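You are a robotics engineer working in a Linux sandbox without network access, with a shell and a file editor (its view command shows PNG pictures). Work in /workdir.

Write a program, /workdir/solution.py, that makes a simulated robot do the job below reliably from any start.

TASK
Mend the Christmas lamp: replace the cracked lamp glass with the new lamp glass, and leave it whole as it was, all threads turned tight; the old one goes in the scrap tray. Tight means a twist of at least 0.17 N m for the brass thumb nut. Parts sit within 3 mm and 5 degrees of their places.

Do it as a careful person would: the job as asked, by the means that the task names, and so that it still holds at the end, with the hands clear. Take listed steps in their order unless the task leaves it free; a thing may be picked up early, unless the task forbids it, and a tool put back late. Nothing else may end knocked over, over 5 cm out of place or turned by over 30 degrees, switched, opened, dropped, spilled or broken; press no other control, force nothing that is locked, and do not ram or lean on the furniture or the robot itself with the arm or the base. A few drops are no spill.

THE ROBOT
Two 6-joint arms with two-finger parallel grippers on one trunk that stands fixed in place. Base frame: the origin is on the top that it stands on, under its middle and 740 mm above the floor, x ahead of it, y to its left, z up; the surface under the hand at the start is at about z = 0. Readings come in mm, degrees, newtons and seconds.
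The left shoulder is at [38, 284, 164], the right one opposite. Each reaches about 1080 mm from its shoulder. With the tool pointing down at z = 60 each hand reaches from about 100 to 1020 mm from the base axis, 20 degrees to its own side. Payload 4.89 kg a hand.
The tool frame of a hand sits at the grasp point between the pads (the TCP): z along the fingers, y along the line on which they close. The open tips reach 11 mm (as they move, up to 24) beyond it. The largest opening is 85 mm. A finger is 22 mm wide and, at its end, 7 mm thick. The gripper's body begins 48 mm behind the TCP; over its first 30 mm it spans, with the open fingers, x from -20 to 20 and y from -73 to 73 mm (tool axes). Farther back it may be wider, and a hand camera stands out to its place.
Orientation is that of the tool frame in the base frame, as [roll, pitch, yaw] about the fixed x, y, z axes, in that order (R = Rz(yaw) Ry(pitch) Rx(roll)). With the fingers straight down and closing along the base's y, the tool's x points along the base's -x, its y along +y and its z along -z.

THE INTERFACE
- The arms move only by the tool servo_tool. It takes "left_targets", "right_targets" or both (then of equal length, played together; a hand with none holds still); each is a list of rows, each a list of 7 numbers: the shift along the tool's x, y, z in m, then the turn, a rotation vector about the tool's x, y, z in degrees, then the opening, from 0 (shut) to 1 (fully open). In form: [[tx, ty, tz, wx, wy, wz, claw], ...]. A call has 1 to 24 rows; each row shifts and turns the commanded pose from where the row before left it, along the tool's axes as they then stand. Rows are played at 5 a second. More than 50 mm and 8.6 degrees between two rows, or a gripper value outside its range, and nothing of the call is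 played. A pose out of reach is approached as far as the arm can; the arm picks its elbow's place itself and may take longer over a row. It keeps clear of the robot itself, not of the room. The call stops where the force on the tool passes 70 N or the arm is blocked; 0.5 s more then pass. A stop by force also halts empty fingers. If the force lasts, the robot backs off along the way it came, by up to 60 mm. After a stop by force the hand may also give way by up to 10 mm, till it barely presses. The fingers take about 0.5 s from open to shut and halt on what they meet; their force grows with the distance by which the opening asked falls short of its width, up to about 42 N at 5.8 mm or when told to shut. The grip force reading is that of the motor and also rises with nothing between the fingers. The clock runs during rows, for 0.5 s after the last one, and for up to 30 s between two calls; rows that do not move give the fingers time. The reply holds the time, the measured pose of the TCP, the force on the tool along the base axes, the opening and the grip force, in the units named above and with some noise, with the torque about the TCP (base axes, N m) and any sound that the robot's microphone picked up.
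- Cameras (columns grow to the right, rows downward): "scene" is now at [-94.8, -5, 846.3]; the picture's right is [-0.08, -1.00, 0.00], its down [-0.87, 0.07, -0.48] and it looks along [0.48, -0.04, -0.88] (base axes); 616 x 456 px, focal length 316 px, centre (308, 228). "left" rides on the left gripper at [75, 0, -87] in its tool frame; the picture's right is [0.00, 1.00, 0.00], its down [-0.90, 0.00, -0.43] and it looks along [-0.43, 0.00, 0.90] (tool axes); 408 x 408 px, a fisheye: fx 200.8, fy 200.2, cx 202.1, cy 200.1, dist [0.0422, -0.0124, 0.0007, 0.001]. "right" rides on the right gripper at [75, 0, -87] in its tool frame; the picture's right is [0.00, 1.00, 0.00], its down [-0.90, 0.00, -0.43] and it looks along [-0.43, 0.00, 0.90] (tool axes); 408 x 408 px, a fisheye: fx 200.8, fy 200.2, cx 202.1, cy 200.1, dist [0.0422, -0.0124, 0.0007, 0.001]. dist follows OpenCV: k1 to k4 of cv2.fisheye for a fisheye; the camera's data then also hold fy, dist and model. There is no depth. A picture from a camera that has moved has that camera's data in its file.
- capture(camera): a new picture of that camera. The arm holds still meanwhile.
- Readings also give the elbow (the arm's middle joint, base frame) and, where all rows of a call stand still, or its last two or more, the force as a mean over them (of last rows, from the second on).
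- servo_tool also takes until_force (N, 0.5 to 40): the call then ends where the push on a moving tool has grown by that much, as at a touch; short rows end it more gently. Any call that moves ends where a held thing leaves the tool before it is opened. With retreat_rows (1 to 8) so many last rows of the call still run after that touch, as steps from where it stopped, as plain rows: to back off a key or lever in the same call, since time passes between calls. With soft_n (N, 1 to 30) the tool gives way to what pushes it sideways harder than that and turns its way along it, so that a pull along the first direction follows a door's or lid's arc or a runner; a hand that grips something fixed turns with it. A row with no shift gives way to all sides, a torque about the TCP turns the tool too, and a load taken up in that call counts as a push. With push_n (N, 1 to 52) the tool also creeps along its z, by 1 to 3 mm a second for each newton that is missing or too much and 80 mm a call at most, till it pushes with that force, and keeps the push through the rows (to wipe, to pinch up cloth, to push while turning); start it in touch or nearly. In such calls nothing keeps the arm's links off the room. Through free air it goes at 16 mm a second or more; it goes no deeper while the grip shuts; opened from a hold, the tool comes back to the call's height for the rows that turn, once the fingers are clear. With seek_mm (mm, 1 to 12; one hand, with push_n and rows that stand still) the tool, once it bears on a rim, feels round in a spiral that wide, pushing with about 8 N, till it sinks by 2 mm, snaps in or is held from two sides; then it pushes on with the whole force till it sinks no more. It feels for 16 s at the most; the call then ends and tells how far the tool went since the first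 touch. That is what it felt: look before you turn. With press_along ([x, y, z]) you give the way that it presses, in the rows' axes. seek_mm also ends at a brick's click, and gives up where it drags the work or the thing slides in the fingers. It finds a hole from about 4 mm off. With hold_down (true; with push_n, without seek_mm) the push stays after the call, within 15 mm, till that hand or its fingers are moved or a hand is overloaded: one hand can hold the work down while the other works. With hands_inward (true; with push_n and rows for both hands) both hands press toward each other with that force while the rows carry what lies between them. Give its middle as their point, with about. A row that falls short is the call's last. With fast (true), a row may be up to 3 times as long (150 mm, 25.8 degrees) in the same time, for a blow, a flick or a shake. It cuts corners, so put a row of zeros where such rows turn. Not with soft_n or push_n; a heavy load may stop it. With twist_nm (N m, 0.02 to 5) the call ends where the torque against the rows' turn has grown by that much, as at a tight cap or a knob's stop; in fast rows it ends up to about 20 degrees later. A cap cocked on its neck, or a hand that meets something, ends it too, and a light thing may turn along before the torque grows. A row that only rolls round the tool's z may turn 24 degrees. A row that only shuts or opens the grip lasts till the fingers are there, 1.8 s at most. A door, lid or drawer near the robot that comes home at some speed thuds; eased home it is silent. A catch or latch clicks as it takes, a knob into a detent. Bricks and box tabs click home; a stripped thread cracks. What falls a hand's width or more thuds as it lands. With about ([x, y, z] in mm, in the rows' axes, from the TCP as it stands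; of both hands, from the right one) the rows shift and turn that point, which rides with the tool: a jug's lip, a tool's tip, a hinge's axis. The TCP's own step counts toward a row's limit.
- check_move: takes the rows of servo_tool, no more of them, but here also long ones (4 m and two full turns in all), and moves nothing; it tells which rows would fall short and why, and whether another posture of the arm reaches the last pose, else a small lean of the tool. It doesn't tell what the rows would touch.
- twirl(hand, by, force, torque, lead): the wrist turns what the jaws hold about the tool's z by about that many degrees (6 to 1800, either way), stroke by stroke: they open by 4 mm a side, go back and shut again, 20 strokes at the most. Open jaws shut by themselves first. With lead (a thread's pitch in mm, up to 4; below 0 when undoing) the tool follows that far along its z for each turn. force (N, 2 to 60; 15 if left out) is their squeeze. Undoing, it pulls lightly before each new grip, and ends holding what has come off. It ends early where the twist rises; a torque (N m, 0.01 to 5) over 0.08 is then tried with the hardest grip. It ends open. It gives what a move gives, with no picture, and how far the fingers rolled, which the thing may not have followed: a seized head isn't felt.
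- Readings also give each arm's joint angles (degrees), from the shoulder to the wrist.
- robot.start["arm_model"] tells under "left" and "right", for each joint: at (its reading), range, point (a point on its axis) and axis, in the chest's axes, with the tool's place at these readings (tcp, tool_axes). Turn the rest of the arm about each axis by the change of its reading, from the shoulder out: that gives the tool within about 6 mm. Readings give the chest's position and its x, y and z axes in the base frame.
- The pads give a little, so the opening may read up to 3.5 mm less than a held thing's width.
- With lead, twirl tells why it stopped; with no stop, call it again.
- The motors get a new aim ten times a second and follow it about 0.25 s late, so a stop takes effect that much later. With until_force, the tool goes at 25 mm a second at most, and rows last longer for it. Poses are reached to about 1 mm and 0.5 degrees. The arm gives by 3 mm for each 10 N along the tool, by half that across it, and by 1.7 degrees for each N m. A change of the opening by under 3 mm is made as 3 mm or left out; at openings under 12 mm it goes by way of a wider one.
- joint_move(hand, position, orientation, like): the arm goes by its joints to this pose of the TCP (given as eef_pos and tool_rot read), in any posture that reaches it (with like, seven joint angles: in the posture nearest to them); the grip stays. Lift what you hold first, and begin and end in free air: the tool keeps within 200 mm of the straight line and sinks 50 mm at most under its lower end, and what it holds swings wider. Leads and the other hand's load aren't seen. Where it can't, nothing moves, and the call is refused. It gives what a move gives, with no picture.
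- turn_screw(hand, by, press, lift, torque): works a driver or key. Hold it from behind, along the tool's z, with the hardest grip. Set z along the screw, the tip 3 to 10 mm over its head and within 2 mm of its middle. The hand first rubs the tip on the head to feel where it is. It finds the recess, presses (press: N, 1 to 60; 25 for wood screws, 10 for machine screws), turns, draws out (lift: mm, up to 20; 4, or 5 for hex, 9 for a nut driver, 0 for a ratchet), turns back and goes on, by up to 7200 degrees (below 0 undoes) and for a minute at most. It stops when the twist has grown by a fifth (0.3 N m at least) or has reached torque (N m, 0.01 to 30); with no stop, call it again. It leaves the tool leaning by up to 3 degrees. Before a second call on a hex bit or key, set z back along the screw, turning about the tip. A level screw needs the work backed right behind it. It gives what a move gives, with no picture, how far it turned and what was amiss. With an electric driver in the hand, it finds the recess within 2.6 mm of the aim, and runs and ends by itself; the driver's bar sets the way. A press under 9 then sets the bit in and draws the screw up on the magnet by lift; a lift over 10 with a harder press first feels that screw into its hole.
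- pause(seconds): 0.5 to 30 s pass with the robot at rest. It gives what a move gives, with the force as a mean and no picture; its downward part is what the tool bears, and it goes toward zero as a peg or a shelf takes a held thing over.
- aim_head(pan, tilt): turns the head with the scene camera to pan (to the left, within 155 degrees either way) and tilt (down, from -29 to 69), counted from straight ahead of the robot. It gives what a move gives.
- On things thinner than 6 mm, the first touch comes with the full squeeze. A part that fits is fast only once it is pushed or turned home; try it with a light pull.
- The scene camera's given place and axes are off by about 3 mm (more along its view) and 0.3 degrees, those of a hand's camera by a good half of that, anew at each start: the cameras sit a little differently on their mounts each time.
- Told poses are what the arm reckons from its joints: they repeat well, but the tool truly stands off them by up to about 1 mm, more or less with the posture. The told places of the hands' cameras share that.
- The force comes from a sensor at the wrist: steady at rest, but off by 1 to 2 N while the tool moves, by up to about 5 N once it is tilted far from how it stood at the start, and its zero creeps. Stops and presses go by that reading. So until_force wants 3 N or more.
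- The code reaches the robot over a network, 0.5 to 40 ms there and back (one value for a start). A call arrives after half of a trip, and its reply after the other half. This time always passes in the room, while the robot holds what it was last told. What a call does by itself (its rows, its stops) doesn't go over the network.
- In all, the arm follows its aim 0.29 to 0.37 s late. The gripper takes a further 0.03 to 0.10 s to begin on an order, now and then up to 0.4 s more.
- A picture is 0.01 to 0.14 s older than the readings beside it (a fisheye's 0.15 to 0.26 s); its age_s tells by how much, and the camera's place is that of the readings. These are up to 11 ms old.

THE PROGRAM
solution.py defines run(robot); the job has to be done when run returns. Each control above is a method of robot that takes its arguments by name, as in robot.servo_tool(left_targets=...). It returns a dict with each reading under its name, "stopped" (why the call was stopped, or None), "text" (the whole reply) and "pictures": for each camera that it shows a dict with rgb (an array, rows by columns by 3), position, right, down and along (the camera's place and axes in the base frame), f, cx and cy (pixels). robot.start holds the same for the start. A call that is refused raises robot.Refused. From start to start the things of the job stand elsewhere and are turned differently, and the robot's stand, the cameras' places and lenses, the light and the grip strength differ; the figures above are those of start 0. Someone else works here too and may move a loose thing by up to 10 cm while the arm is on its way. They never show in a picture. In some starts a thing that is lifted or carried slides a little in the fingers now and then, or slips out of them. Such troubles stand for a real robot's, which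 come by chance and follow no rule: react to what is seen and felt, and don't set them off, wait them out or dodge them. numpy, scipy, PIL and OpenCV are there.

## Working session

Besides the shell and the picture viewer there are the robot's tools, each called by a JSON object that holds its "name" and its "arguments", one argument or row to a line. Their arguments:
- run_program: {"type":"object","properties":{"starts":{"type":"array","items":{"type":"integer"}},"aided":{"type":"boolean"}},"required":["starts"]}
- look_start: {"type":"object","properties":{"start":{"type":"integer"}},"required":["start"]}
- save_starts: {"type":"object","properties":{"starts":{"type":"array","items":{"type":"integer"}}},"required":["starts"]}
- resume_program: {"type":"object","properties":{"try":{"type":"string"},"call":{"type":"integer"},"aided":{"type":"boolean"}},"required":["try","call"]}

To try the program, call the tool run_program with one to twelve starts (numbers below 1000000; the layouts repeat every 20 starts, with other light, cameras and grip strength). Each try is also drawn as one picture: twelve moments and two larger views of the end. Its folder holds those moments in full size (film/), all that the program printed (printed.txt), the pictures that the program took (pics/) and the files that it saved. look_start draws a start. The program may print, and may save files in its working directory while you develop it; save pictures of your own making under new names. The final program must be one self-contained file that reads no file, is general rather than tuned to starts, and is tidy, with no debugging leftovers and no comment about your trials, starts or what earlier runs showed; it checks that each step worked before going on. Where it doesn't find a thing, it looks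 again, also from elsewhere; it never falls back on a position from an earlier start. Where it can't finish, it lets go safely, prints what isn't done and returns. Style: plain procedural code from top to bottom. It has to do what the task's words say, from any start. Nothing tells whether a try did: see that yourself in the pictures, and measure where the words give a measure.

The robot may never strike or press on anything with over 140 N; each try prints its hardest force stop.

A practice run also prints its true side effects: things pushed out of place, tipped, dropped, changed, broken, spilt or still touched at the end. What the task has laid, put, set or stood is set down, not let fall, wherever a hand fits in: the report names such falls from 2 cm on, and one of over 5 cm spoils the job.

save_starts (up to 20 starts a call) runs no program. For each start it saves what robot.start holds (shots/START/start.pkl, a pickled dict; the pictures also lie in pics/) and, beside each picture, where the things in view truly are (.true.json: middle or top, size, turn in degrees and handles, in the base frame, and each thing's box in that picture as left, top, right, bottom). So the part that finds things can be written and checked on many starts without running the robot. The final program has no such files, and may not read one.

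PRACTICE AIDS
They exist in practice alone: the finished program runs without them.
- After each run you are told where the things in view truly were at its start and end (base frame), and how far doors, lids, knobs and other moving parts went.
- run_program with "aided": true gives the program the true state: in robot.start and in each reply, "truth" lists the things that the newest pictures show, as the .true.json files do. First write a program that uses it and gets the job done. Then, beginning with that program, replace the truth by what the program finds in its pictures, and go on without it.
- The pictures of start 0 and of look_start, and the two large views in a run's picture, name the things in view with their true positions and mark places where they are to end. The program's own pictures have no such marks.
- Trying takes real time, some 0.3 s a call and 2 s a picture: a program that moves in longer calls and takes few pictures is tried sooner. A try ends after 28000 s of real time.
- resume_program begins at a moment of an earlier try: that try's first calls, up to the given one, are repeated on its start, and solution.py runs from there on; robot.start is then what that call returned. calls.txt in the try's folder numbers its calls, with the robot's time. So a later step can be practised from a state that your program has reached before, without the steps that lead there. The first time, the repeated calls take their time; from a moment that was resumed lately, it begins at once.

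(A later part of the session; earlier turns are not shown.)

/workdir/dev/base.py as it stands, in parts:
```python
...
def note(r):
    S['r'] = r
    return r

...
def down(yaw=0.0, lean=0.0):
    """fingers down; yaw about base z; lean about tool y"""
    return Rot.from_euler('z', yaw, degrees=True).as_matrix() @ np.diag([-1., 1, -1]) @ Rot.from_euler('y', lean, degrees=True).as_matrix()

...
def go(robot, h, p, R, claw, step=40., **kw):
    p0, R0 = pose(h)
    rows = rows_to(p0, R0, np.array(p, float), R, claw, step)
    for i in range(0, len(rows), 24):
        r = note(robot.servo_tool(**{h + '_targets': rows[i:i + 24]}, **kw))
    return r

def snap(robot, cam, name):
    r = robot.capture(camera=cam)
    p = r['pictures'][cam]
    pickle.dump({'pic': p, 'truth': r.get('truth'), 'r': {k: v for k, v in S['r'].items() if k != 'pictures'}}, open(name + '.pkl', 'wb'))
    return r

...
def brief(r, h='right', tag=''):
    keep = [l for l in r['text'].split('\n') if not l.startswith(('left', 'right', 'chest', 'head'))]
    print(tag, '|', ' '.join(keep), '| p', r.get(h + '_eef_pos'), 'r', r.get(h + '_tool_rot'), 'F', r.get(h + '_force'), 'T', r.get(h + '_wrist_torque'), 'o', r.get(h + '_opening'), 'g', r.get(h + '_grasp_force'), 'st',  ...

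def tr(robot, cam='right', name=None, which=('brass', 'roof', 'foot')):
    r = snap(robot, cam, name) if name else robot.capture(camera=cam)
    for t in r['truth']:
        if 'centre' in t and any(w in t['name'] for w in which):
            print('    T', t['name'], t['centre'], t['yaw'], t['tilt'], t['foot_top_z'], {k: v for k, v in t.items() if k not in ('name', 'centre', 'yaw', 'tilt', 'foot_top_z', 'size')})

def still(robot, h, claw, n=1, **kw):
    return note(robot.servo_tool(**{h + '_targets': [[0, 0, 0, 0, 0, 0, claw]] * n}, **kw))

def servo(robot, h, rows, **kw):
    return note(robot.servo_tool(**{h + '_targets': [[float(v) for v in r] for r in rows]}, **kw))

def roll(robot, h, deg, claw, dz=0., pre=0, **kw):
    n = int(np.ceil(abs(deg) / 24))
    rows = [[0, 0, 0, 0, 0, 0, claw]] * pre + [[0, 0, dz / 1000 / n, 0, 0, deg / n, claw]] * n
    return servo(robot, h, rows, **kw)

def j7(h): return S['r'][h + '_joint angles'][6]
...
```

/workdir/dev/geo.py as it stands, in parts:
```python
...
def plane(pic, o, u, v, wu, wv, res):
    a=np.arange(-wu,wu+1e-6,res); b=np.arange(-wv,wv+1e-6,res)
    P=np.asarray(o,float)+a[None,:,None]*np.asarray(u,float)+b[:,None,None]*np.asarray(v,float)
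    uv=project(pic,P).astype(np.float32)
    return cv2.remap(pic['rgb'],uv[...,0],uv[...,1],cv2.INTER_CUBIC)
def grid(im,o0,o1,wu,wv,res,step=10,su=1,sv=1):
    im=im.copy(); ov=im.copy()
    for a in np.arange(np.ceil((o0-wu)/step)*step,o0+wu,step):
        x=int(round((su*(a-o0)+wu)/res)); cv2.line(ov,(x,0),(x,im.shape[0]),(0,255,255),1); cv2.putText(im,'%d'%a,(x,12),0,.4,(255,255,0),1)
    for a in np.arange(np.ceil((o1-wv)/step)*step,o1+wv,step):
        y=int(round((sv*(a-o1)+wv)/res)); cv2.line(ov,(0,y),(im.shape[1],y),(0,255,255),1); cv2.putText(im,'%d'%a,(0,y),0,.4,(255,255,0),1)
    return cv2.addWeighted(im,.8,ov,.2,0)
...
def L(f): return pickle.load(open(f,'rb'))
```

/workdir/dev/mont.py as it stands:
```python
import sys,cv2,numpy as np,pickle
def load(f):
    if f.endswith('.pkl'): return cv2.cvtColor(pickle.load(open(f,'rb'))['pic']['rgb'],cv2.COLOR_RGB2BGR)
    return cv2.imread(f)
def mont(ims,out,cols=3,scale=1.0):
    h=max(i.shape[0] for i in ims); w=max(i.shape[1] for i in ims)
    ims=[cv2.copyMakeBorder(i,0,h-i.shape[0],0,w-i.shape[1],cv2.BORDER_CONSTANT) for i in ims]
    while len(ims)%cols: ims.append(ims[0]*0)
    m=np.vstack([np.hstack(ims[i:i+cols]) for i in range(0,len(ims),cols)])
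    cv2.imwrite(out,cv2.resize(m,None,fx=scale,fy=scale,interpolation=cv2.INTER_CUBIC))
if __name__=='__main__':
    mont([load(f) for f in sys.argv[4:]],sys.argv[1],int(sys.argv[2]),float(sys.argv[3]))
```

View /workdir/pics/v1.png

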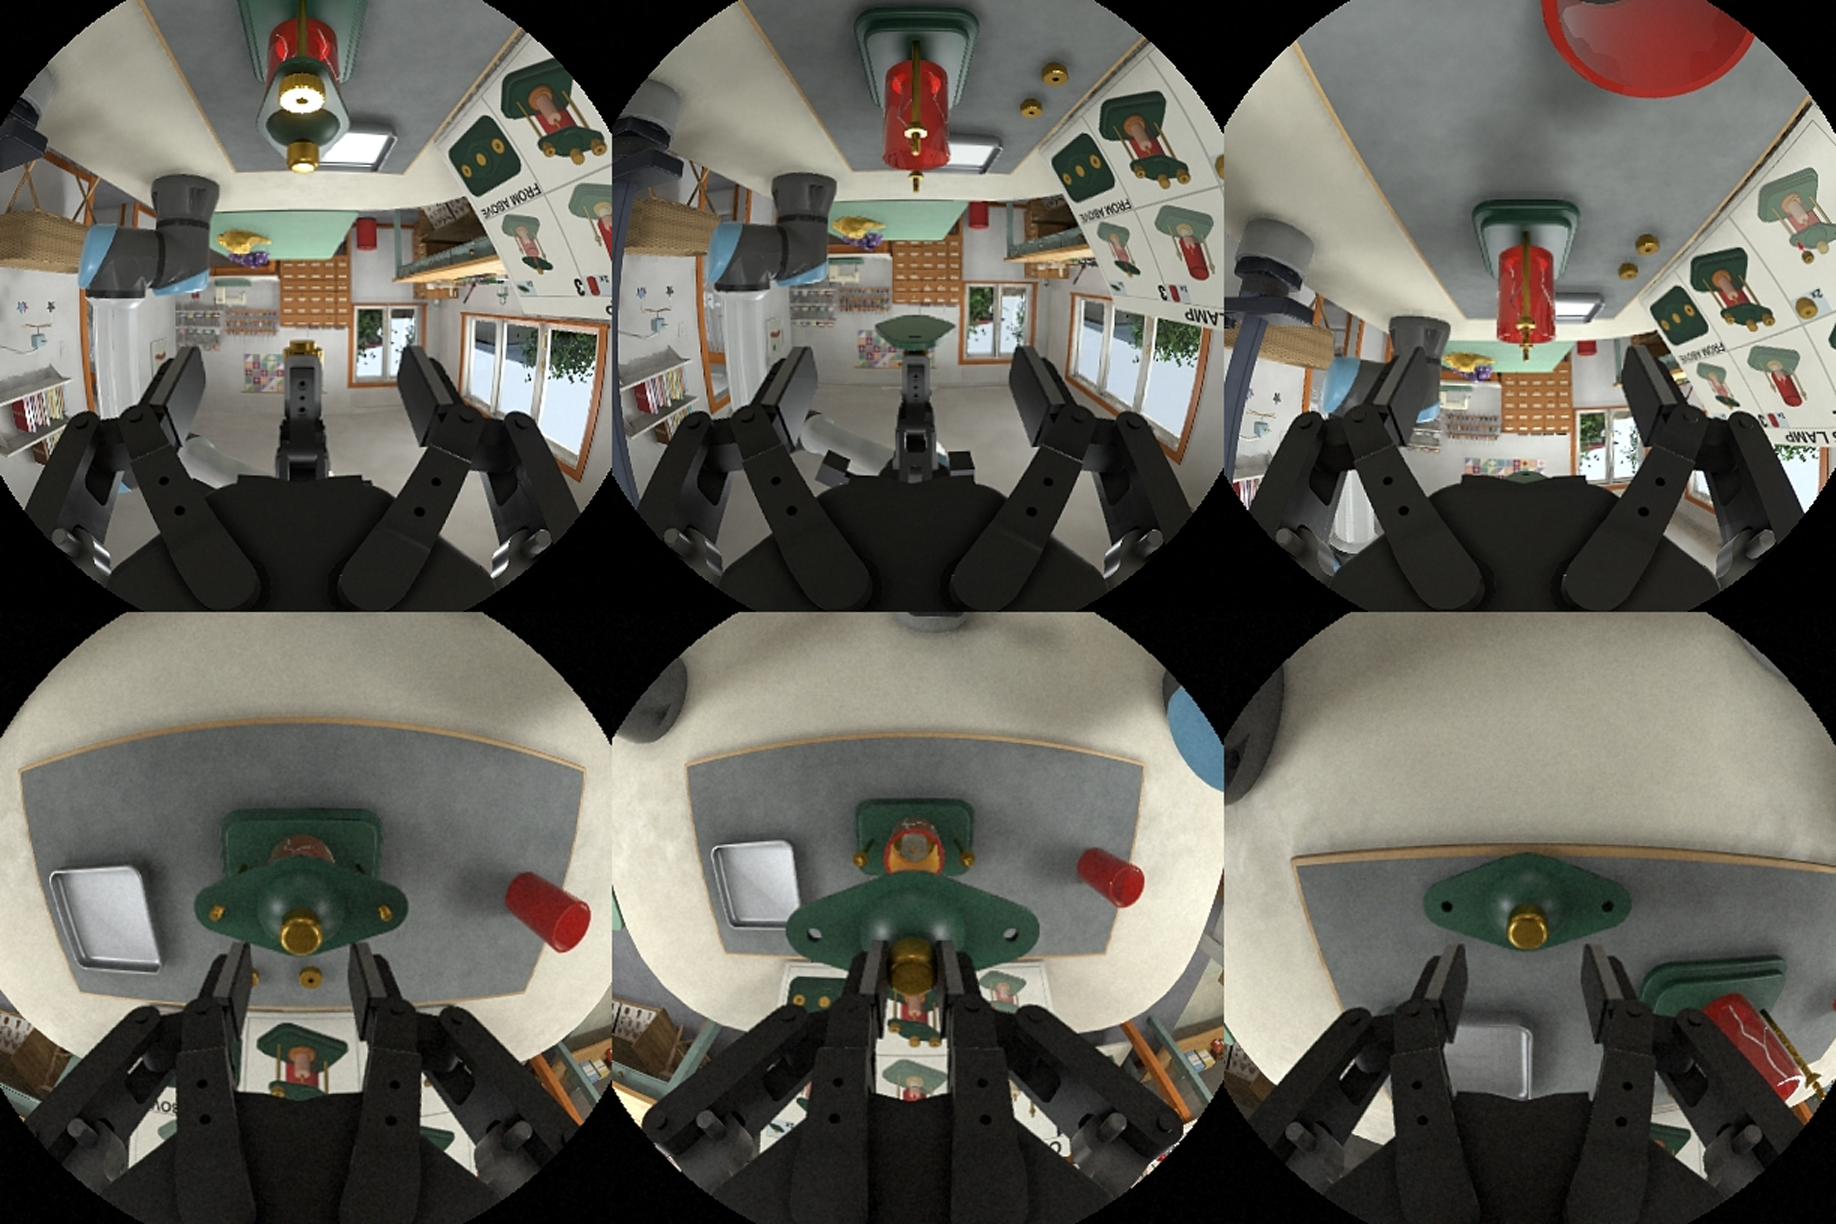

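View /workdir/pics/v2.png

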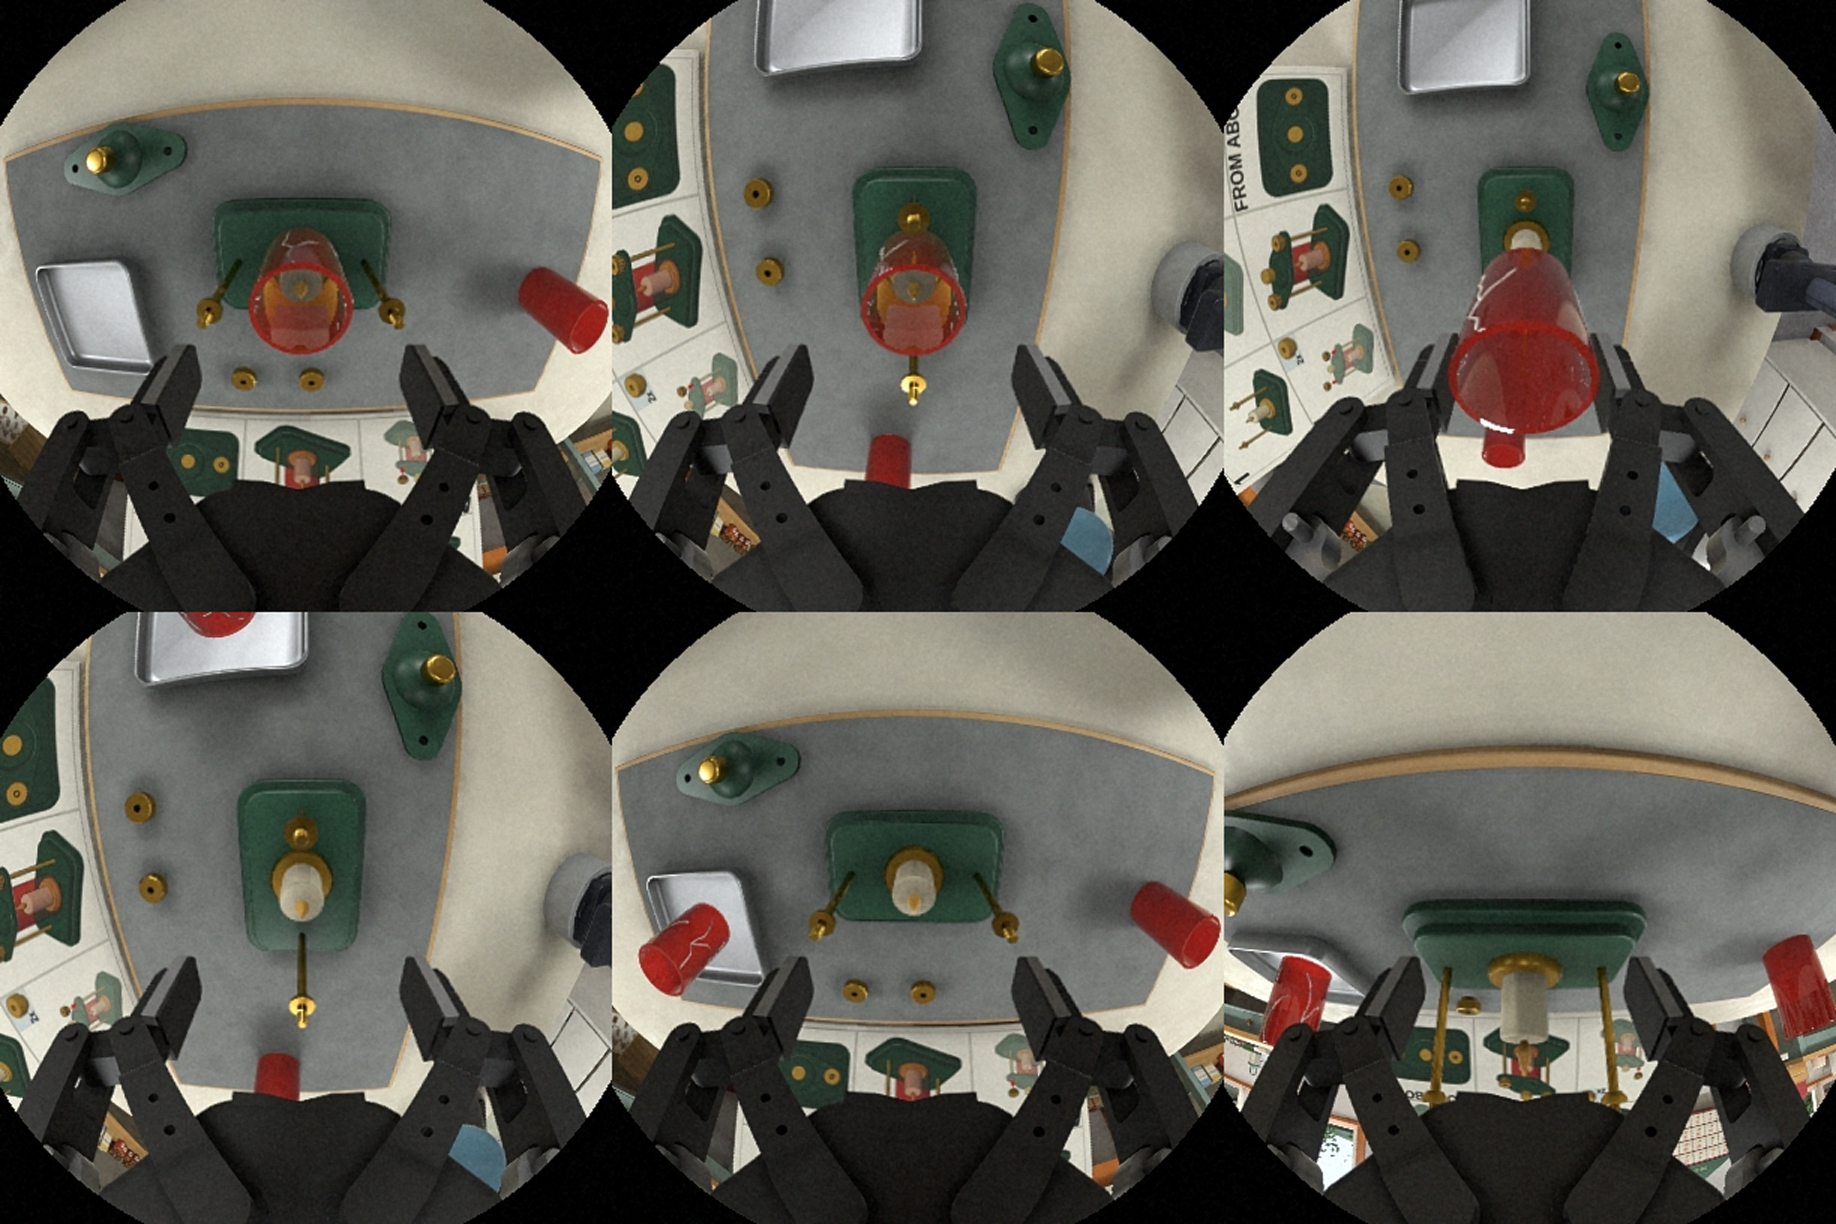

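```bash
cd /workdir; cat > /tmp/a.py <<'EOF'
import sys; sys.path.insert(0,'dev')
from geo import *
import mont
R='runs/007_start0/'
o=[]
p=L(R+'f_d.pkl')['pic']; print(p['position'])
o.append(grid(plane(p,[315.3,-21.5,75],[0,-1,0],[0,0,-1],65,60,.2),0,75,65,60,.2,sv=-1))
p=L(R+'side_post.pkl')['pic']; print(p['position'])
o.append(grid(plane(p,[315.3,30,115],[1,0,0],[0,0,-1],30,30,.1),0,115,30,30,.1,5,sv=-1))
p=L(R+'f_b.pkl')['pic']; print(p['position'])
o.append(grid(plane(p,[315.3,-20,31],[0,1,0],[1,0,0],80,60,.25),0,0,80,60,.25))
p=L(R+'r_h.pkl')['pic']; print(p['position'])
o.append(grid(plane(p,[222,-180,14],[0,1,0],[1,0,0],72,50,.22),0,0,72,50,.22))
p=L(R+'g_c.pkl')['pic']; print(p['position'])
o.append(grid(plane(p,[315.5,-35,116],[0,1,0],[1,0,0],50,40,.16),-15,0,50,40,.16))
p=L('runs/006_start0/n0_g.pkl')['pic']; print(p['position'])
o.append(grid(plane(p,[445.5,-80,24],[0,1,0],[1,0,0],25,25,.08),0,0,25,25,.08,5))
mont.mont([cv2.cvtColor(a,cv2.COLOR_RGB2BGR) for a in o],'pics/v1.png',3)
EOF
python3 /tmp/a.py
```

```text
[136.8 -20.6 109.4]
[316.1 254.3 173.2]
[315.4 -95.2 247.9]
[ 144.5 -181.2  182.7]
[315.3 -96.4 257.6]
[369.8 -82.  158. ]
```

View /workdir/pics/v1.png

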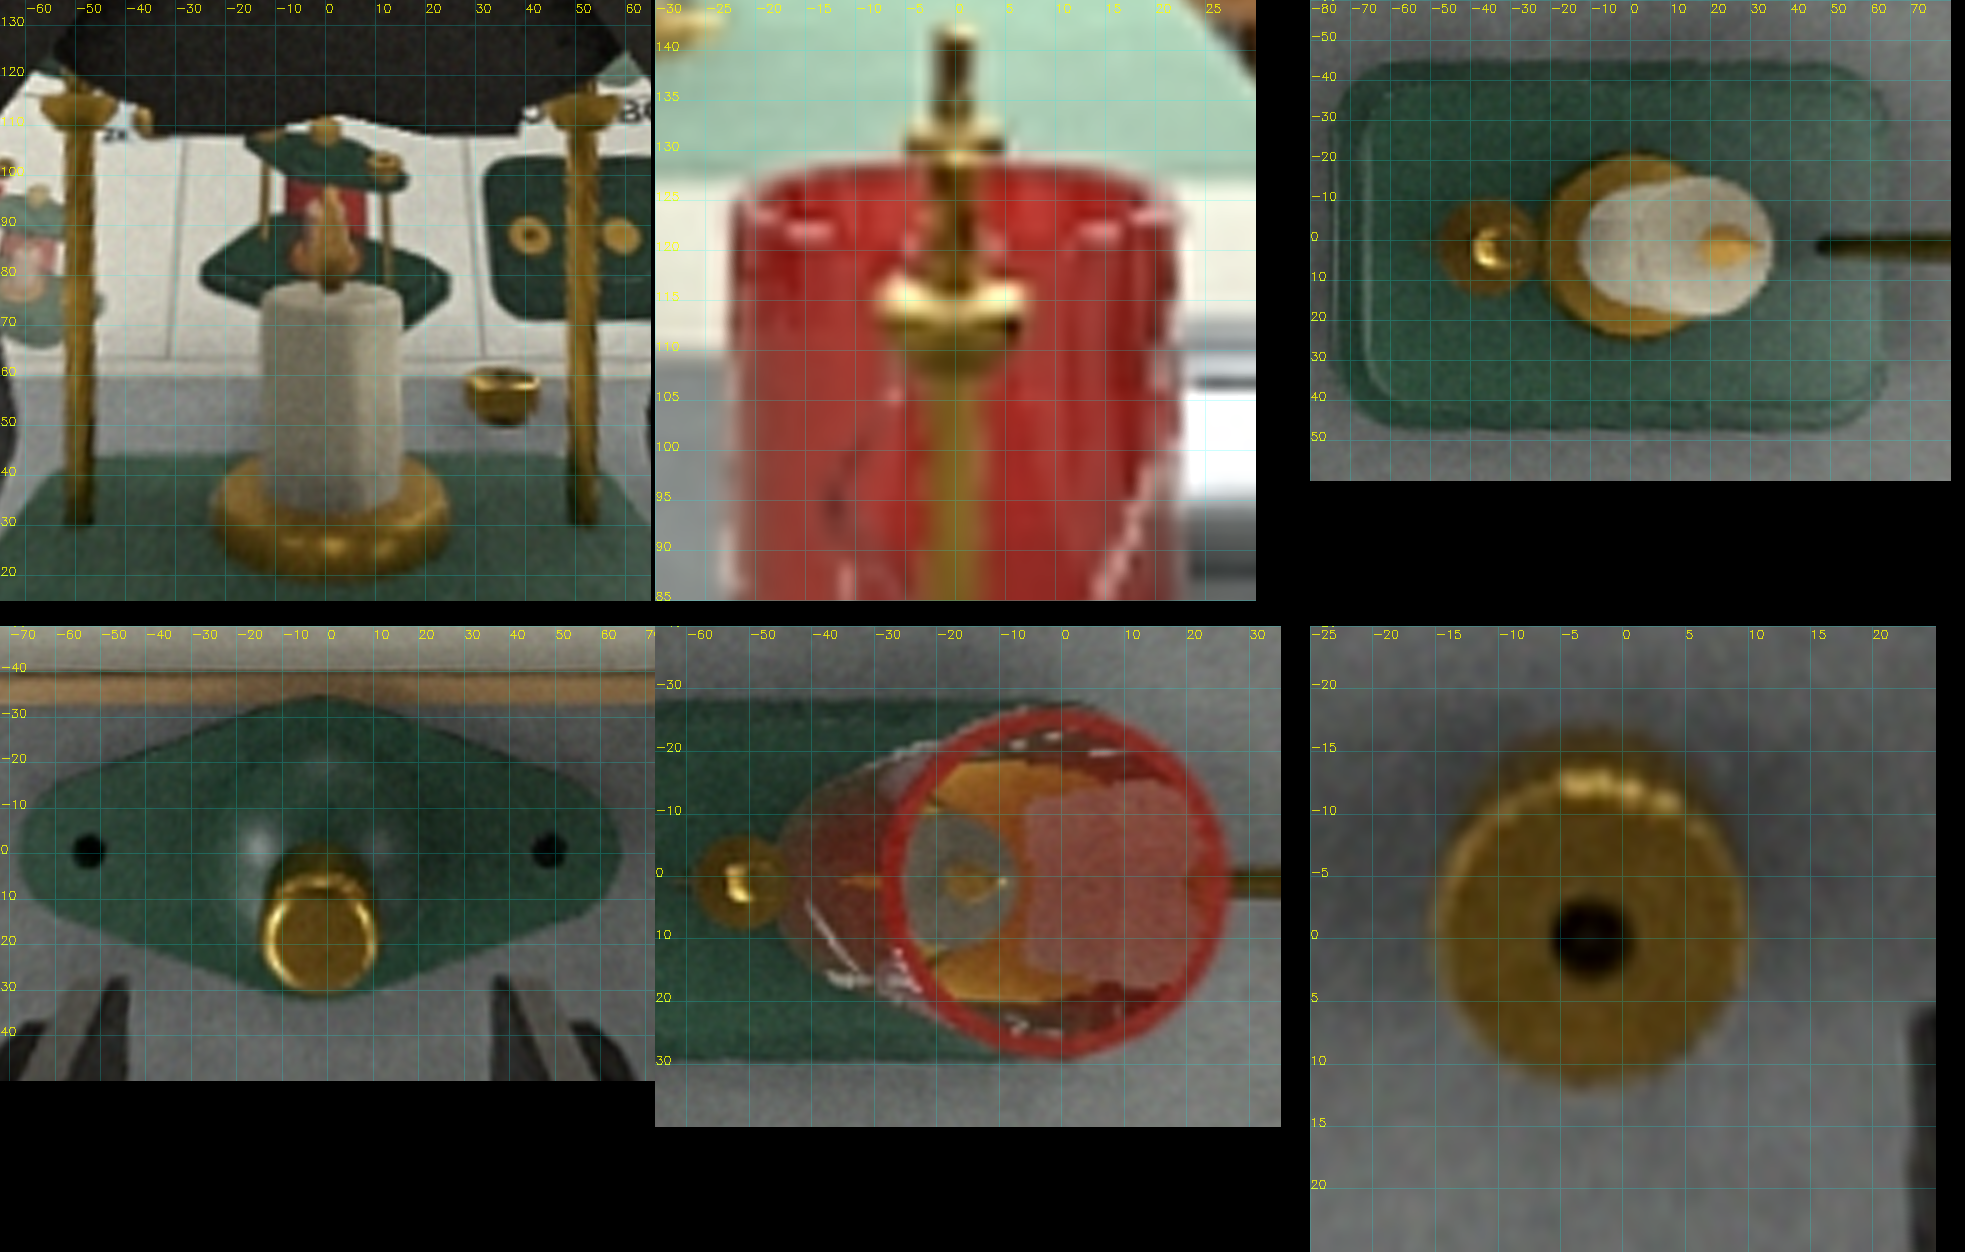

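```bash
cd /workdir; tail -2 runs/007_start0/calls.txt; cat dev/base.py > solution.py; cat >> solution.py <<'EOF'

def run(robot):
    h = 'right'
    note(robot.pause(seconds=.5))
    L = np.array([315.3, -20, 0])
    W = ('roof', 'foot', 'new')
    G = np.array([347, 238, 0])
    go(robot, 'left', [330, 520, 350], down(0, 0), 1)
    go(robot, h, G + [0, 0, 230], down(90), 1); snap(robot, h, 'ng_a')
    go(robot, h, G + [0, 0, 140], down(90), 1); snap(robot, h, 'ng_b')
    go(robot, h, G + [0, 0, 110], down(90), 1)
    r = go(robot, h, G + [0, 0, 90], down(90), 1); brief(r, h, 'at glass'); snap(robot, h, 'ng_c')
    C = 52 / 85
    brief(still(robot, h, C, 3), h, 'grip'); snap(robot, h, 'ng_d')
    go(robot, h, G + [0, 0, 240], down(90), C); tr(robot, h, 'ng_e', W)
    go(robot, h, L + [0, 0, 240], down(90), C); tr(robot, h, 'ng_f', W)
    go(robot, h, L + [0, 0, 190], down(90), C)
    go(robot, h, L + [0, 0, 128], down(90), C); tr(robot, h, 'ng_g', W)
    r = servo(robot, h, [[0, 0, .002, 0, 0, 0, C]] * 12, until_force=4); brief(r, h, 'set'); tr(robot, h, 'ng_h', W)
    still(robot, h, 1)
    go(robot, h, L + [0, 0, 200], down(90), 1); tr(robot, h, 'ng_i', W)
    P = np.array([222, -179, 0])
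    go(robot, h, P + [0, 0, 200], down(0), .5); snap(robot, h, 'rr_a')
    go(robot, h, P + [0, 0, 80], down(0), .5)
    r = go(robot, h, P + [0, 0, 56], down(0), .5); brief(r, h, 'at knob')
    brief(still(robot, h, 0, 3), h, 'grip')
    go(robot, h, P + [0, 0, 220], down(0), 0); tr(robot, h, 'rr_b', W)
    go(robot, h, L + [0, 0, 220], down(0), 0); tr(robot, h, 'rr_c', W)
    go(robot, h, L + [0, 0, 195], down(0), 0); tr(robot, h, 'rr_d', W)
    r = go(robot, h, L + [0, 0, 182], down(0), 0); brief(r, h, 'over'); tr(robot, h, 'rr_e', W)
    r = servo(robot, h, [[0, 0, .002, 0, 0, 0, 0]] * 12, until_force=4); brief(r, h, 'set'); tr(robot, h, 'rr_f', W)
    still(robot, h, .5)
    go(robot, h, L + [0, 0, 210], down(0), .5); tr(robot, h, 'rr_g', W)
    OP, CL = 33 / 85, 21 / 85
    P = np.array([445.5, -80, 0])
    go(robot, h, P + [0, 0, 200], down(0), .5); snap(robot, h, 'nn_a')
    go(robot, h, P + [0, 0, 60], down(0), .5); snap(robot, h, 'nn_b')
    r = go(robot, h, P + [0, 0, 38], down(0), .5); brief(r, h, 'at nut'); snap(robot, h, 'nn_c')
    brief(still(robot, h, CL, 3), h, 'grip'); snap(robot, h, 'nn_d')
    go(robot, h, P + [0, 0, 200], down(0), CL)
    N = L + [0, -50, 0]
    go(robot, h, N + [0, 0, 200], down(0), CL); tr(robot, h, 'nn_e')
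    go(robot, h, N + [0, 0, 175], down(0), CL); tr(robot, h, 'nn_f')
    r = go(robot, h, N + [0, 0, 165], down(0), CL); brief(r, h, 'over'); tr(robot, h, 'nn_g')
    r = servo(robot, h, [[0, 0, .001, 0, 0, 0, CL]] * 14, until_force=4); brief(r, h, 'set'); tr(robot, h, 'nn_h')
    r = roll(robot, h, 120, CL, 1); brief(r, h, 'start'); tr(robot, h, 'nn_i')
    for i in range(9):
        r = roll(robot, h, -156 - j7(h), OP, 0, 1); brief(r, h, 'back')
        still(robot, h, CL)
        r = roll(robot, h, 312, CL, .87, 0, twist_nm=.12); brief(r, h, 'stroke')
        tr(robot, h, None, ('brass', 'foot'))
        if r['stopped']: break
    brief(note(robot.pause(seconds=1)), h, 'pause')
EOF
```

```text
164 223.3 s servo_tool
165 223.3 s capture
```

{"name": "resume_program", "arguments": {
  "try": "007_start0",
  "call": 165,
  "aided": true
}}

```text
start 0: the program ran to its end; ended at 344 s after 89 calls; force stops 0; side effects: xl nut1 is still touched; picture: runs/008_start0/film.png
truly, at the start (base frame, mm): new lamp glass middle [347.0, 238.0, 52.0], turned -175.0 degrees; lamp roof middle [315.0, -20.0, 135.0], turned -90.0 degrees; brass thumb nut middle [315.0, 30.0, 128.0], turned -90.0 degrees; brass thumb nut middle [315.0, -70.0, 128.0], turned -90.0 degrees; cracked lamp glass middle [315.0, -20.0, 74.0], turned -90.0 degrees; scrap tray top [375.0, -240.0, 13.0], turned -90.0 degrees; scrap tray middle [375.0, -240.0, 19.0], turned -90.0 degrees; lamp leaflet middle [610.0, -20.0, 133.0], turned -90.0 degrees; lamp foot middle [315.0, -20.0, 70.0], turned -90.0 degrees; grey project board middle [345.0, -20.0, 5.0], turned -90.0 degrees
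truly, at the end (base frame, mm): new lamp glass middle [316.0, -20.0, 74.0], turned -175.0 degrees; lamp roof middle [222.0, -179.0, 29.0], turned -90.0 degrees; brass thumb nut middle [445.0, -10.0, 17.0], turned 81.0 degrees; brass thumb nut middle [315.0, -70.0, 128.0], turned 104.0 degrees; cracked lamp glass middle [376.0, -241.0, 56.0], turned -90.0 degrees; scrap tray top [375.0, -240.0, 13.0], turned -90.0 degrees; lamp foot middle [316.0, -20.0, 70.0], turned -90.0 degrees; grey project board middle [345.0, -20.0, 5.0], turned -90.0 degrees; scrap tray middle [375.0, -240.0, 19.0], turned -90.0 degrees; lamp leaflet middle [610.0, -20.0, 133.0], turned -90.0 degrees
p [315.2, -69.9, 150.9] r [180.0, 0.3, 59.8] F [-0.4, -0.2, -0.4] T [0.05, -0.07, 0.03] o 24.5 g 19.5 st None
    T brass thumb nut [445.0, -10.0, 17.0] 81.0 0 [9.0, 24.0] {}
    T brass thumb nut [316.0, -70.0, 132.0] 132.0 0 [124.0, 139.0] {}
    T lamp foot [316.0, -20.0, 70.0] -90.0 0 [9.0, 131.0] {}
back | clock: 311.4 | p [315.1, -69.8, 150.4] r [179.8, 0.2, 12.1] F [0.2, 0.4, 0.1] T [-0.07, 0.05, -0.02] o 33.5 g 0.1 st None
stroke | clock: 317.1 | p [315.1, -70.3, 149.6] r [-179.8, 0.2, 60.0] F [0.2, 0.3, 0.4] T [-0.06, 0.04, -0.01] o 24.8 g 19.7 st None
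    T brass thumb nut [445.0, -10.0, 17.0] 81.0 0 [9.0, 24.0] {}
    T brass thumb nut [316.0, -70.0, 131.0] -180.0 0 [123.0, 138.0] {}
    T lamp foot [316.0, -20.0, 70.0] -90.0 0 [9.0, 131.0] {}
back | clock: 320.8 | p [315.1, -70.3, 149.1] r [179.8, 0.1, 11.7] F [0.2, 0.1, -0.3] T [-0.01, 0.03, 0.0] o 33.1 g 0.1 st None
stroke | clock: 325.2 | p [315.0, -70.0, 148.2] r [-179.8, 0.2, 59.6] F [-0.3, -0.6, -0.1] T [0.08, -0.07, 0.03] o 24.5 g 19.1 st None
    T brass thumb nut [445.0, -10.0, 17.0] 81.0 0 [9.0, 24.0] {}
    T brass thumb nut [316.0, -70.0, 130.0] -132.0 0 [122.0, 137.0] {}
    T lamp foot [316.0, -20.0, 70.0] -90.0 0 [9.0, 131.0] {}
back | clock: 329.3 | p [315.3, -70.1, 147.8] r [179.9, 0.2, 11.9] F [0.0, -0.5, 0.1] T [0.05, -0.02, -0.02] o 33.5 g 0.0 st None
stroke | clock: 334.3 | p [315.0, -70.1, 146.6] r [180.0, 0.2, 59.9] F [0.3, -0.1, -0.8] T [0.01, 0.0, -0.02] o 24.8 g 18.4 st None
    T brass thumb nut [445.0, -10.0, 17.0] 81.0 0 [9.0, 24.0] {}
    T brass thumb nut [316.0, -70.0, 129.0] -82.0 0 [121.0, 136.0] {}
    T lamp foot [316.0, -20.0, 70.0] -90.0 0 [9.0, 131.0] {}
back | clock: 338.1 | p [315.2, -70.0, 146.3] r [179.9, 0.1, 11.8] F [-0.1, 0.2, -0.3] T [-0.02, -0.02, 0.0] o 33.5 g 0.1 st None
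stroke | clock: 342.1 stopped in row 10 (right hand): the torque grew by the amount asked; the commanded pose is now the measured one | p [316.1, -70.1, 145.6] r [-179.9, 0.0, -179.3] F [0.7, 1.4, 0.3] T [-0.17, -0.13, -0.22] o 24.5 g 19.9 st stopped in row 10 (right hand): the torque grew by the amount asked; the commanded pose is now the measured one
    T brass thumb nut [445.0, -10.0, 17.0] 81.0 0 [9.0, 24.0] {}
    T brass thumb nut [316.0, -70.0, 128.0] 103.0 0 [121.0, 136.0] {}
    T lamp foot [316.0, -20.0, 70.0] -90.0 0 [9.0, 131.0] {}
pause | clock: 343.6 | p [316.4, -69.9, 145.6] r [-179.9, 0.0, -176.7] F [2.1, 1.2, -0.4] T [-0.05, -0.13, -0.22] o 24.5 g 19.1 st None
```

```bash
cd /workdir; grep -v "lamp foot\|445.0, -10.0\|222.0, -179.0, 29" runs/008_start0/printed.txt | sed 's/st stopped.*/st STOP/; s/; the commanded pose.*got |/ |/' | cut -c1-330; tail -1 runs/008_start0/calls.txt
```

```text
at glass | clock: 233.8 | p [347.4, 238.1, 90.4] r [-180.0, -0.2, -90.0] F [-0.2, -0.7, 0.6] T [0.12, -0.01, 0.0] o 85.3 g 0.0 st None
grip | clock: 235.4 | p [346.5, 238.4, 90.3] r [-180.0, -0.2, -90.0] F [-1.6, -1.9, 3.5] T [0.12, -0.04, -0.04] o 55.4 g 20.3 st None
    T new lamp glass [347.0, 237.0, 201.0] -175.0 0 [159.0, 244.0] {}
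    T new lamp glass [316.0, -20.0, 199.0] -175.0 0 [157.0, 242.0] {}
    T new lamp glass [316.0, -21.0, 89.0] -175.0 0 [46.0, 132.0] {}
set | clock: 244.0 stopped in row 11 (right hand): the force on the tool changed by as much as was asked | p [315.6, -19.9, 112.3] r [180.0, 0.1, -90.0] F [0.2, -0.2, 1.2] T [0.06, 0.01, -0.02] o 55.4 g 20.4 st STOP
    T new lamp glass [316.0, -20.0, 74.0] -175.0 0 [31.0, 116.0] {}
    T new lamp glass [316.0, -20.0, 74.0] -175.0 0 [31.0, 116.0] {}
at knob | clock: 252.1 | p [222.2, -178.5, 55.8] r [179.9, -0.1, 179.9] F [0.0, -0.8, 0.2] T [0.1, 0.0, -0.01] o 42.8 g 0.1 st None
grip | clock: 253.6 | p [222.2, -178.5, 55.9] r [179.8, -0.1, -180.0] F [0.0, -1.0, 0.0] T [0.12, -0.05, -0.02] o 22.0 g 41.7 st None
    T new lamp glass [316.0, -20.0, 74.0] -175.0 0 [31.0, 116.0] {}
    T new lamp glass [316.0, -20.0, 74.0] -175.0 0 [31.0, 116.0] {}
    T new lamp glass [316.0, -20.0, 74.0] -175.0 0 [31.0, 116.0] {}
over | clock: 258.9 | p [315.1, -19.4, 181.4] r [179.7, 0.1, -180.0] F [-0.5, -0.4, 0.9] T [0.05, -0.09, 0.0] o 0.0 g 33.9 st None
    T new lamp glass [316.0, -20.0, 74.0] -175.0 0 [31.0, 116.0] {}
set | clock: 262.1 | p [315.3, -19.2, 157.8] r [179.7, 0.1, -180.0] F [-0.8, -0.4, 0.7] T [0.04, -0.11, -0.02] o 0.0 g 34.2 st None
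    T new lamp glass [316.0, -20.0, 74.0] -175.0 0 [31.0, 116.0] {}
    T new lamp glass [316.0, -20.0, 74.0] -175.0 0 [31.0, 116.0] {}
at nut | clock: 268.6 | p [445.5, -80.0, 37.3] r [179.9, 0.1, -180.0] F [-0.6, 0.0, 0.1] T [0.01, -0.1, -0.04] o 42.5 g 0.0 st None
grip | clock: 270.4 | p [445.6, -80.1, 37.1] r [179.9, 0.1, -180.0] F [-0.9, 0.0, 0.1] T [0.02, -0.12, -0.03] o 24.5 g 19.6 st None
    T brass thumb nut [316.0, -70.0, 179.0] 102.0 0 [171.0, 186.0] {}
    T brass thumb nut [315.0, -71.0, 154.0] 102.0 0 [147.0, 162.0] {}
over | clock: 275.5 | p [315.4, -69.4, 165.3] r [-179.7, -0.3, 180.0] F [-0.1, -0.5, 0.2] T [0.08, -0.01, -0.01] o 24.5 g 19.9 st None
    T brass thumb nut [315.0, -70.0, 145.0] 102.0 0 [137.0, 152.0] {}
set | clock: 278.5 stopped in row 12 (right hand): the force on the tool changed by as much as was asked | p [315.4, -70.0, 155.4] r [-179.7, -0.3, 180.0] F [-0.3, -0.4, 0.7] T [0.03, -0.03, -0.01] o 24.5 g 19.4 st STOP
    T brass thumb nut [316.0, -71.0, 134.0] 102.0 0 [127.0, 142.0] {}
start | clock: 280.3 | p [314.9, -70.2, 155.0] r [-180.0, 0.4, 60.0] F [-2.6, -3.6, 1.4] T [-0.09, 0.12, 0.02] o 24.5 g 20.0 st None
    T brass thumb nut [316.0, -70.0, 134.0] -17.0 0 [127.0, 142.0] {}
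back | clock: 284.4 | p [315.1, -69.6, 153.8] r [179.6, 0.1, 11.9] F [0.1, -0.3, 0.0] T [0.02, 0.01, -0.04] o 33.5 g 0.1 st None
stroke | clock: 290.1 | p [315.0, -69.9, 152.8] r [-179.9, 0.3, 59.8] F [-0.4, -0.5, -0.2] T [0.04, -0.08, 0.01] o 24.8 g 19.7 st None
    T brass thumb nut [316.0, -70.0, 133.0] 32.0 0 [126.0, 141.0] {}
back | clock: 294.0 | p [314.9, -69.8, 153.0] r [179.8, -0.1, 11.9] F [-0.6, -0.5, -0.3] T [0.07, -0.08, 0.0] o 33.1 g 0.1 st None
stroke | clock: 298.4 | p [315.1, -69.9, 152.3] r [-180.0, 0.1, 60.2] F [-0.2, -0.3, -0.1] T [0.03, -0.09, 0.04] o 24.5 g 19.9 st None
    T brass thumb nut [316.0, -70.0, 132.0] 80.0 0 [125.0, 140.0] {}
back | clock: 302.2 | p [315.1, -69.8, 151.9] r [179.9, 0.1, 11.7] F [-0.3, 0.2, -0.6] T [-0.04, -0.04, -0.01] o 32.8 g 0.0 st None
stroke | clock: 307.4 | p [315.2, -69.9, 150.9] r [180.0, 0.3, 59.8] F [-0.4, -0.2, -0.4] T [0.05, -0.07, 0.03] o 24.5 g 19.5 st None
    T brass thumb nut [316.0, -70.0, 132.0] 132.0 0 [124.0, 139.0] {}
back | clock: 311.4 | p [315.1, -69.8, 150.4] r [179.8, 0.2, 12.1] F [0.2, 0.4, 0.1] T [-0.07, 0.05, -0.02] o 33.5 g 0.1 st None
stroke | clock: 317.1 | p [315.1, -70.3, 149.6] r [-179.8, 0.2, 60.0] F [0.2, 0.3, 0.4] T [-0.06, 0.04, -0.01] o 24.8 g 19.7 st None
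    T brass thumb nut [316.0, -70.0, 131.0] -180.0 0 [123.0, 138.0] {}
back | clock: 320.8 | p [315.1, -70.3, 149.1] r [179.8, 0.1, 11.7] F [0.2, 0.1, -0.3] T [-0.01, 0.03, 0.0] o 33.1 g 0.1 st None
stroke | clock: 325.2 | p [315.0, -70.0, 148.2] r [-179.8, 0.2, 59.6] F [-0.3, -0.6, -0.1] T [0.08, -0.07, 0.03] o 24.5 g 19.1 st None
    T brass thumb nut [316.0, -70.0, 130.0] -132.0 0 [122.0, 137.0] {}
back | clock: 329.3 | p [315.3, -70.1, 147.8] r [179.9, 0.2, 11.9] F [0.0, -0.5, 0.1] T [0.05, -0.02, -0.02] o 33.5 g 0.0 st None
stroke | clock: 334.3 | p [315.0, -70.1, 146.6] r [180.0, 0.2, 59.9] F [0.3, -0.1, -0.8] T [0.01, 0.0, -0.02] o 24.8 g 18.4 st None
    T brass thumb nut [316.0, -70.0, 129.0] -82.0 0 [121.0, 136.0] {}
back | clock: 338.1 | p [315.2, -70.0, 146.3] r [179.9, 0.1, 11.8] F [-0.1, 0.2, -0.3] T [-0.02, -0.02, 0.0] o 33.5 g 0.1 st None
stroke | clock: 342.1 stopped in row 10 (right hand): the torque grew by the amount asked; the commanded pose is now the measured one | p [316.1, -70.1, 145.6] r [-179.9, 0.0, -179.3] F [0.7, 1.4, 0.3] T [-0.17, -0.13, -0.22] o 24.5 g 19.9 st STOP
    T brass thumb nut [316.0, -70.0, 128.0] 103.0 0 [121.0, 136.0] {}
pause | clock: 343.6 | p [316.4, -69.9, 145.6] r [-179.9, 0.0, -176.7] F [2.1, 1.2, -0.4] T [-0.05, -0.13, -0.22] o 24.5 g 19.1 st None
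254 343.6 s pause
```

```bash
cd /workdir; sed -n 188,205p runs/008_start0/calls.txt; R=runs/008_start0; python3 - <<'EOF'
import sys; sys.path.insert(0,'dev')
from geo import *
for n in ('rr_b','rr_c'):
    d=L('runs/008_start0/'+n+'.pkl'); print(d['r']['text'].replace('\n',' | ')); print([t for t in d['truth'] if 'roof' in t['name']])
EOF
python3 dev/mont.py pics/v1.png 3 1.3 $R/rr_a.pkl $R/rr_b.pkl $R/ng_b.pkl $R/ng_d.pkl $R/nn_d.pkl $R/nn_f.pkl
```

```text
188 246.5 s capture
189 249.7 s servo_tool
190 249.7 s capture
191 251.2 s servo_tool
192 252.1 s servo_tool
193 253.6 s servo_tool
194 255.3 s servo_tool
195 255.3 s capture
196 257.0 s servo_tool
197 257.1 s capture
198 258.0 s servo_tool
199 258.0 s capture
200 258.9 s servo_tool
201 259.0 s capture
202 262.1 s servo_tool
203 262.1 s capture
204 263.4 s servo_tool
205 264.6 s servo_tool
clock: 255.3 | left_eef_pos: [330.0, 520.0, 350.6] | left_tool_rot: [180.0, -0.1, 179.9] | left_force: [-0.1, -0.2, -0.5] | left_wrist_torque: [0.01, 0.0, 0.01] | left_opening: 85.3 | left_grasp_force: 0.1 | left_joint angles: [-48.0, -32.8, 0.0, 112.3, 79.4, 90.1, -48.1] | left_elbow: [-89.0, 244.0, 521.0] | right_eef_pos: [221.4, -179.2, 217.3] | right_tool_rot: [-179.9, 0.2, 179.9] | right_force: [0.4, -0.2, -0.8] | right_wrist_torque: [0.04, 0.04, -0.02] | right_opening: 0.0 | right_grasp_force: 33.7 | right_joint angles: [28.8, -32.8, 0.0, 131.9, 99.3, 90.2, 28.9] | right_elbow: [-145.1, -525.0, 521.1] | right joints allow a turn about the tool's z of: [140.0, -200.0] | chest position: [-0.0, -0.1, 164.1] | chest axes: [[1.0, 0.0, 0.0], [0.0, 1.0, 0.0], [0.0, 0.0, 1.0]] | head pan, tilt: [-4.4, 61.0] | stopped in row 5 (right hand): the held thing left the tool; the commanded pose is now the measured one
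[{'name': 'lamp roof', 'centre': [222.0, -179.0, 29.0], 'size': [132.0, 65.0, 39.0], 'yaw': -90.0, 'tilt': 0, 'foot_top_z': [9.0, 48.0]}]
clock: 257.0 | left_eef_pos: [329.9, 520.1, 350.6] | left_tool_rot: [180.0, -0.1, 179.9] | left_force: [0.0, -0.3, -0.6] | left_wrist_torque: [0.04, 0.01, 0.02] | left_opening: 85.3 | left_grasp_force: 0.1 | left_joint angles: [-48.0, -32.8, 0.0, 112.3, 79.5, 90.1, -48.1] | left_elbow: [-89.0, 244.0, 521.0] | right_eef_pos: [314.2, -19.4, 218.9] | right_tool_rot: [-179.6, 0.0, -180.0] | right_force: [-0.5, -1.2, 0.2] | right_wrist_torque: [0.18, -0.08, -0.01] | right_opening: 0.0 | right_grasp_force: 33.8 | right_joint angles: [41.3, -1.9, 0.0, 110.9, 108.7, 90.3, 41.4] | right_elbow: [45.1, -424.2, 589.1] | right joints allow a turn about the tool's z of: [130.0, -210.0] | chest position: [-0.0, -0.1, 164.1] | chest axes: [[1.0, 0.0001, 0.0], [-0.0001, 1.0, 0.0], [0.0, 0.0, 1.0]] | head pan, tilt: [-4.4, 61.0]
[{'name': 'lamp roof', 'centre': [222.0, -179.0, 29.0], 'size': [132.0, 65.0, 39.0], 'yaw': -90.0, 'tilt': 0, 'foot_top_z': [9.0, 48.0]}]
```

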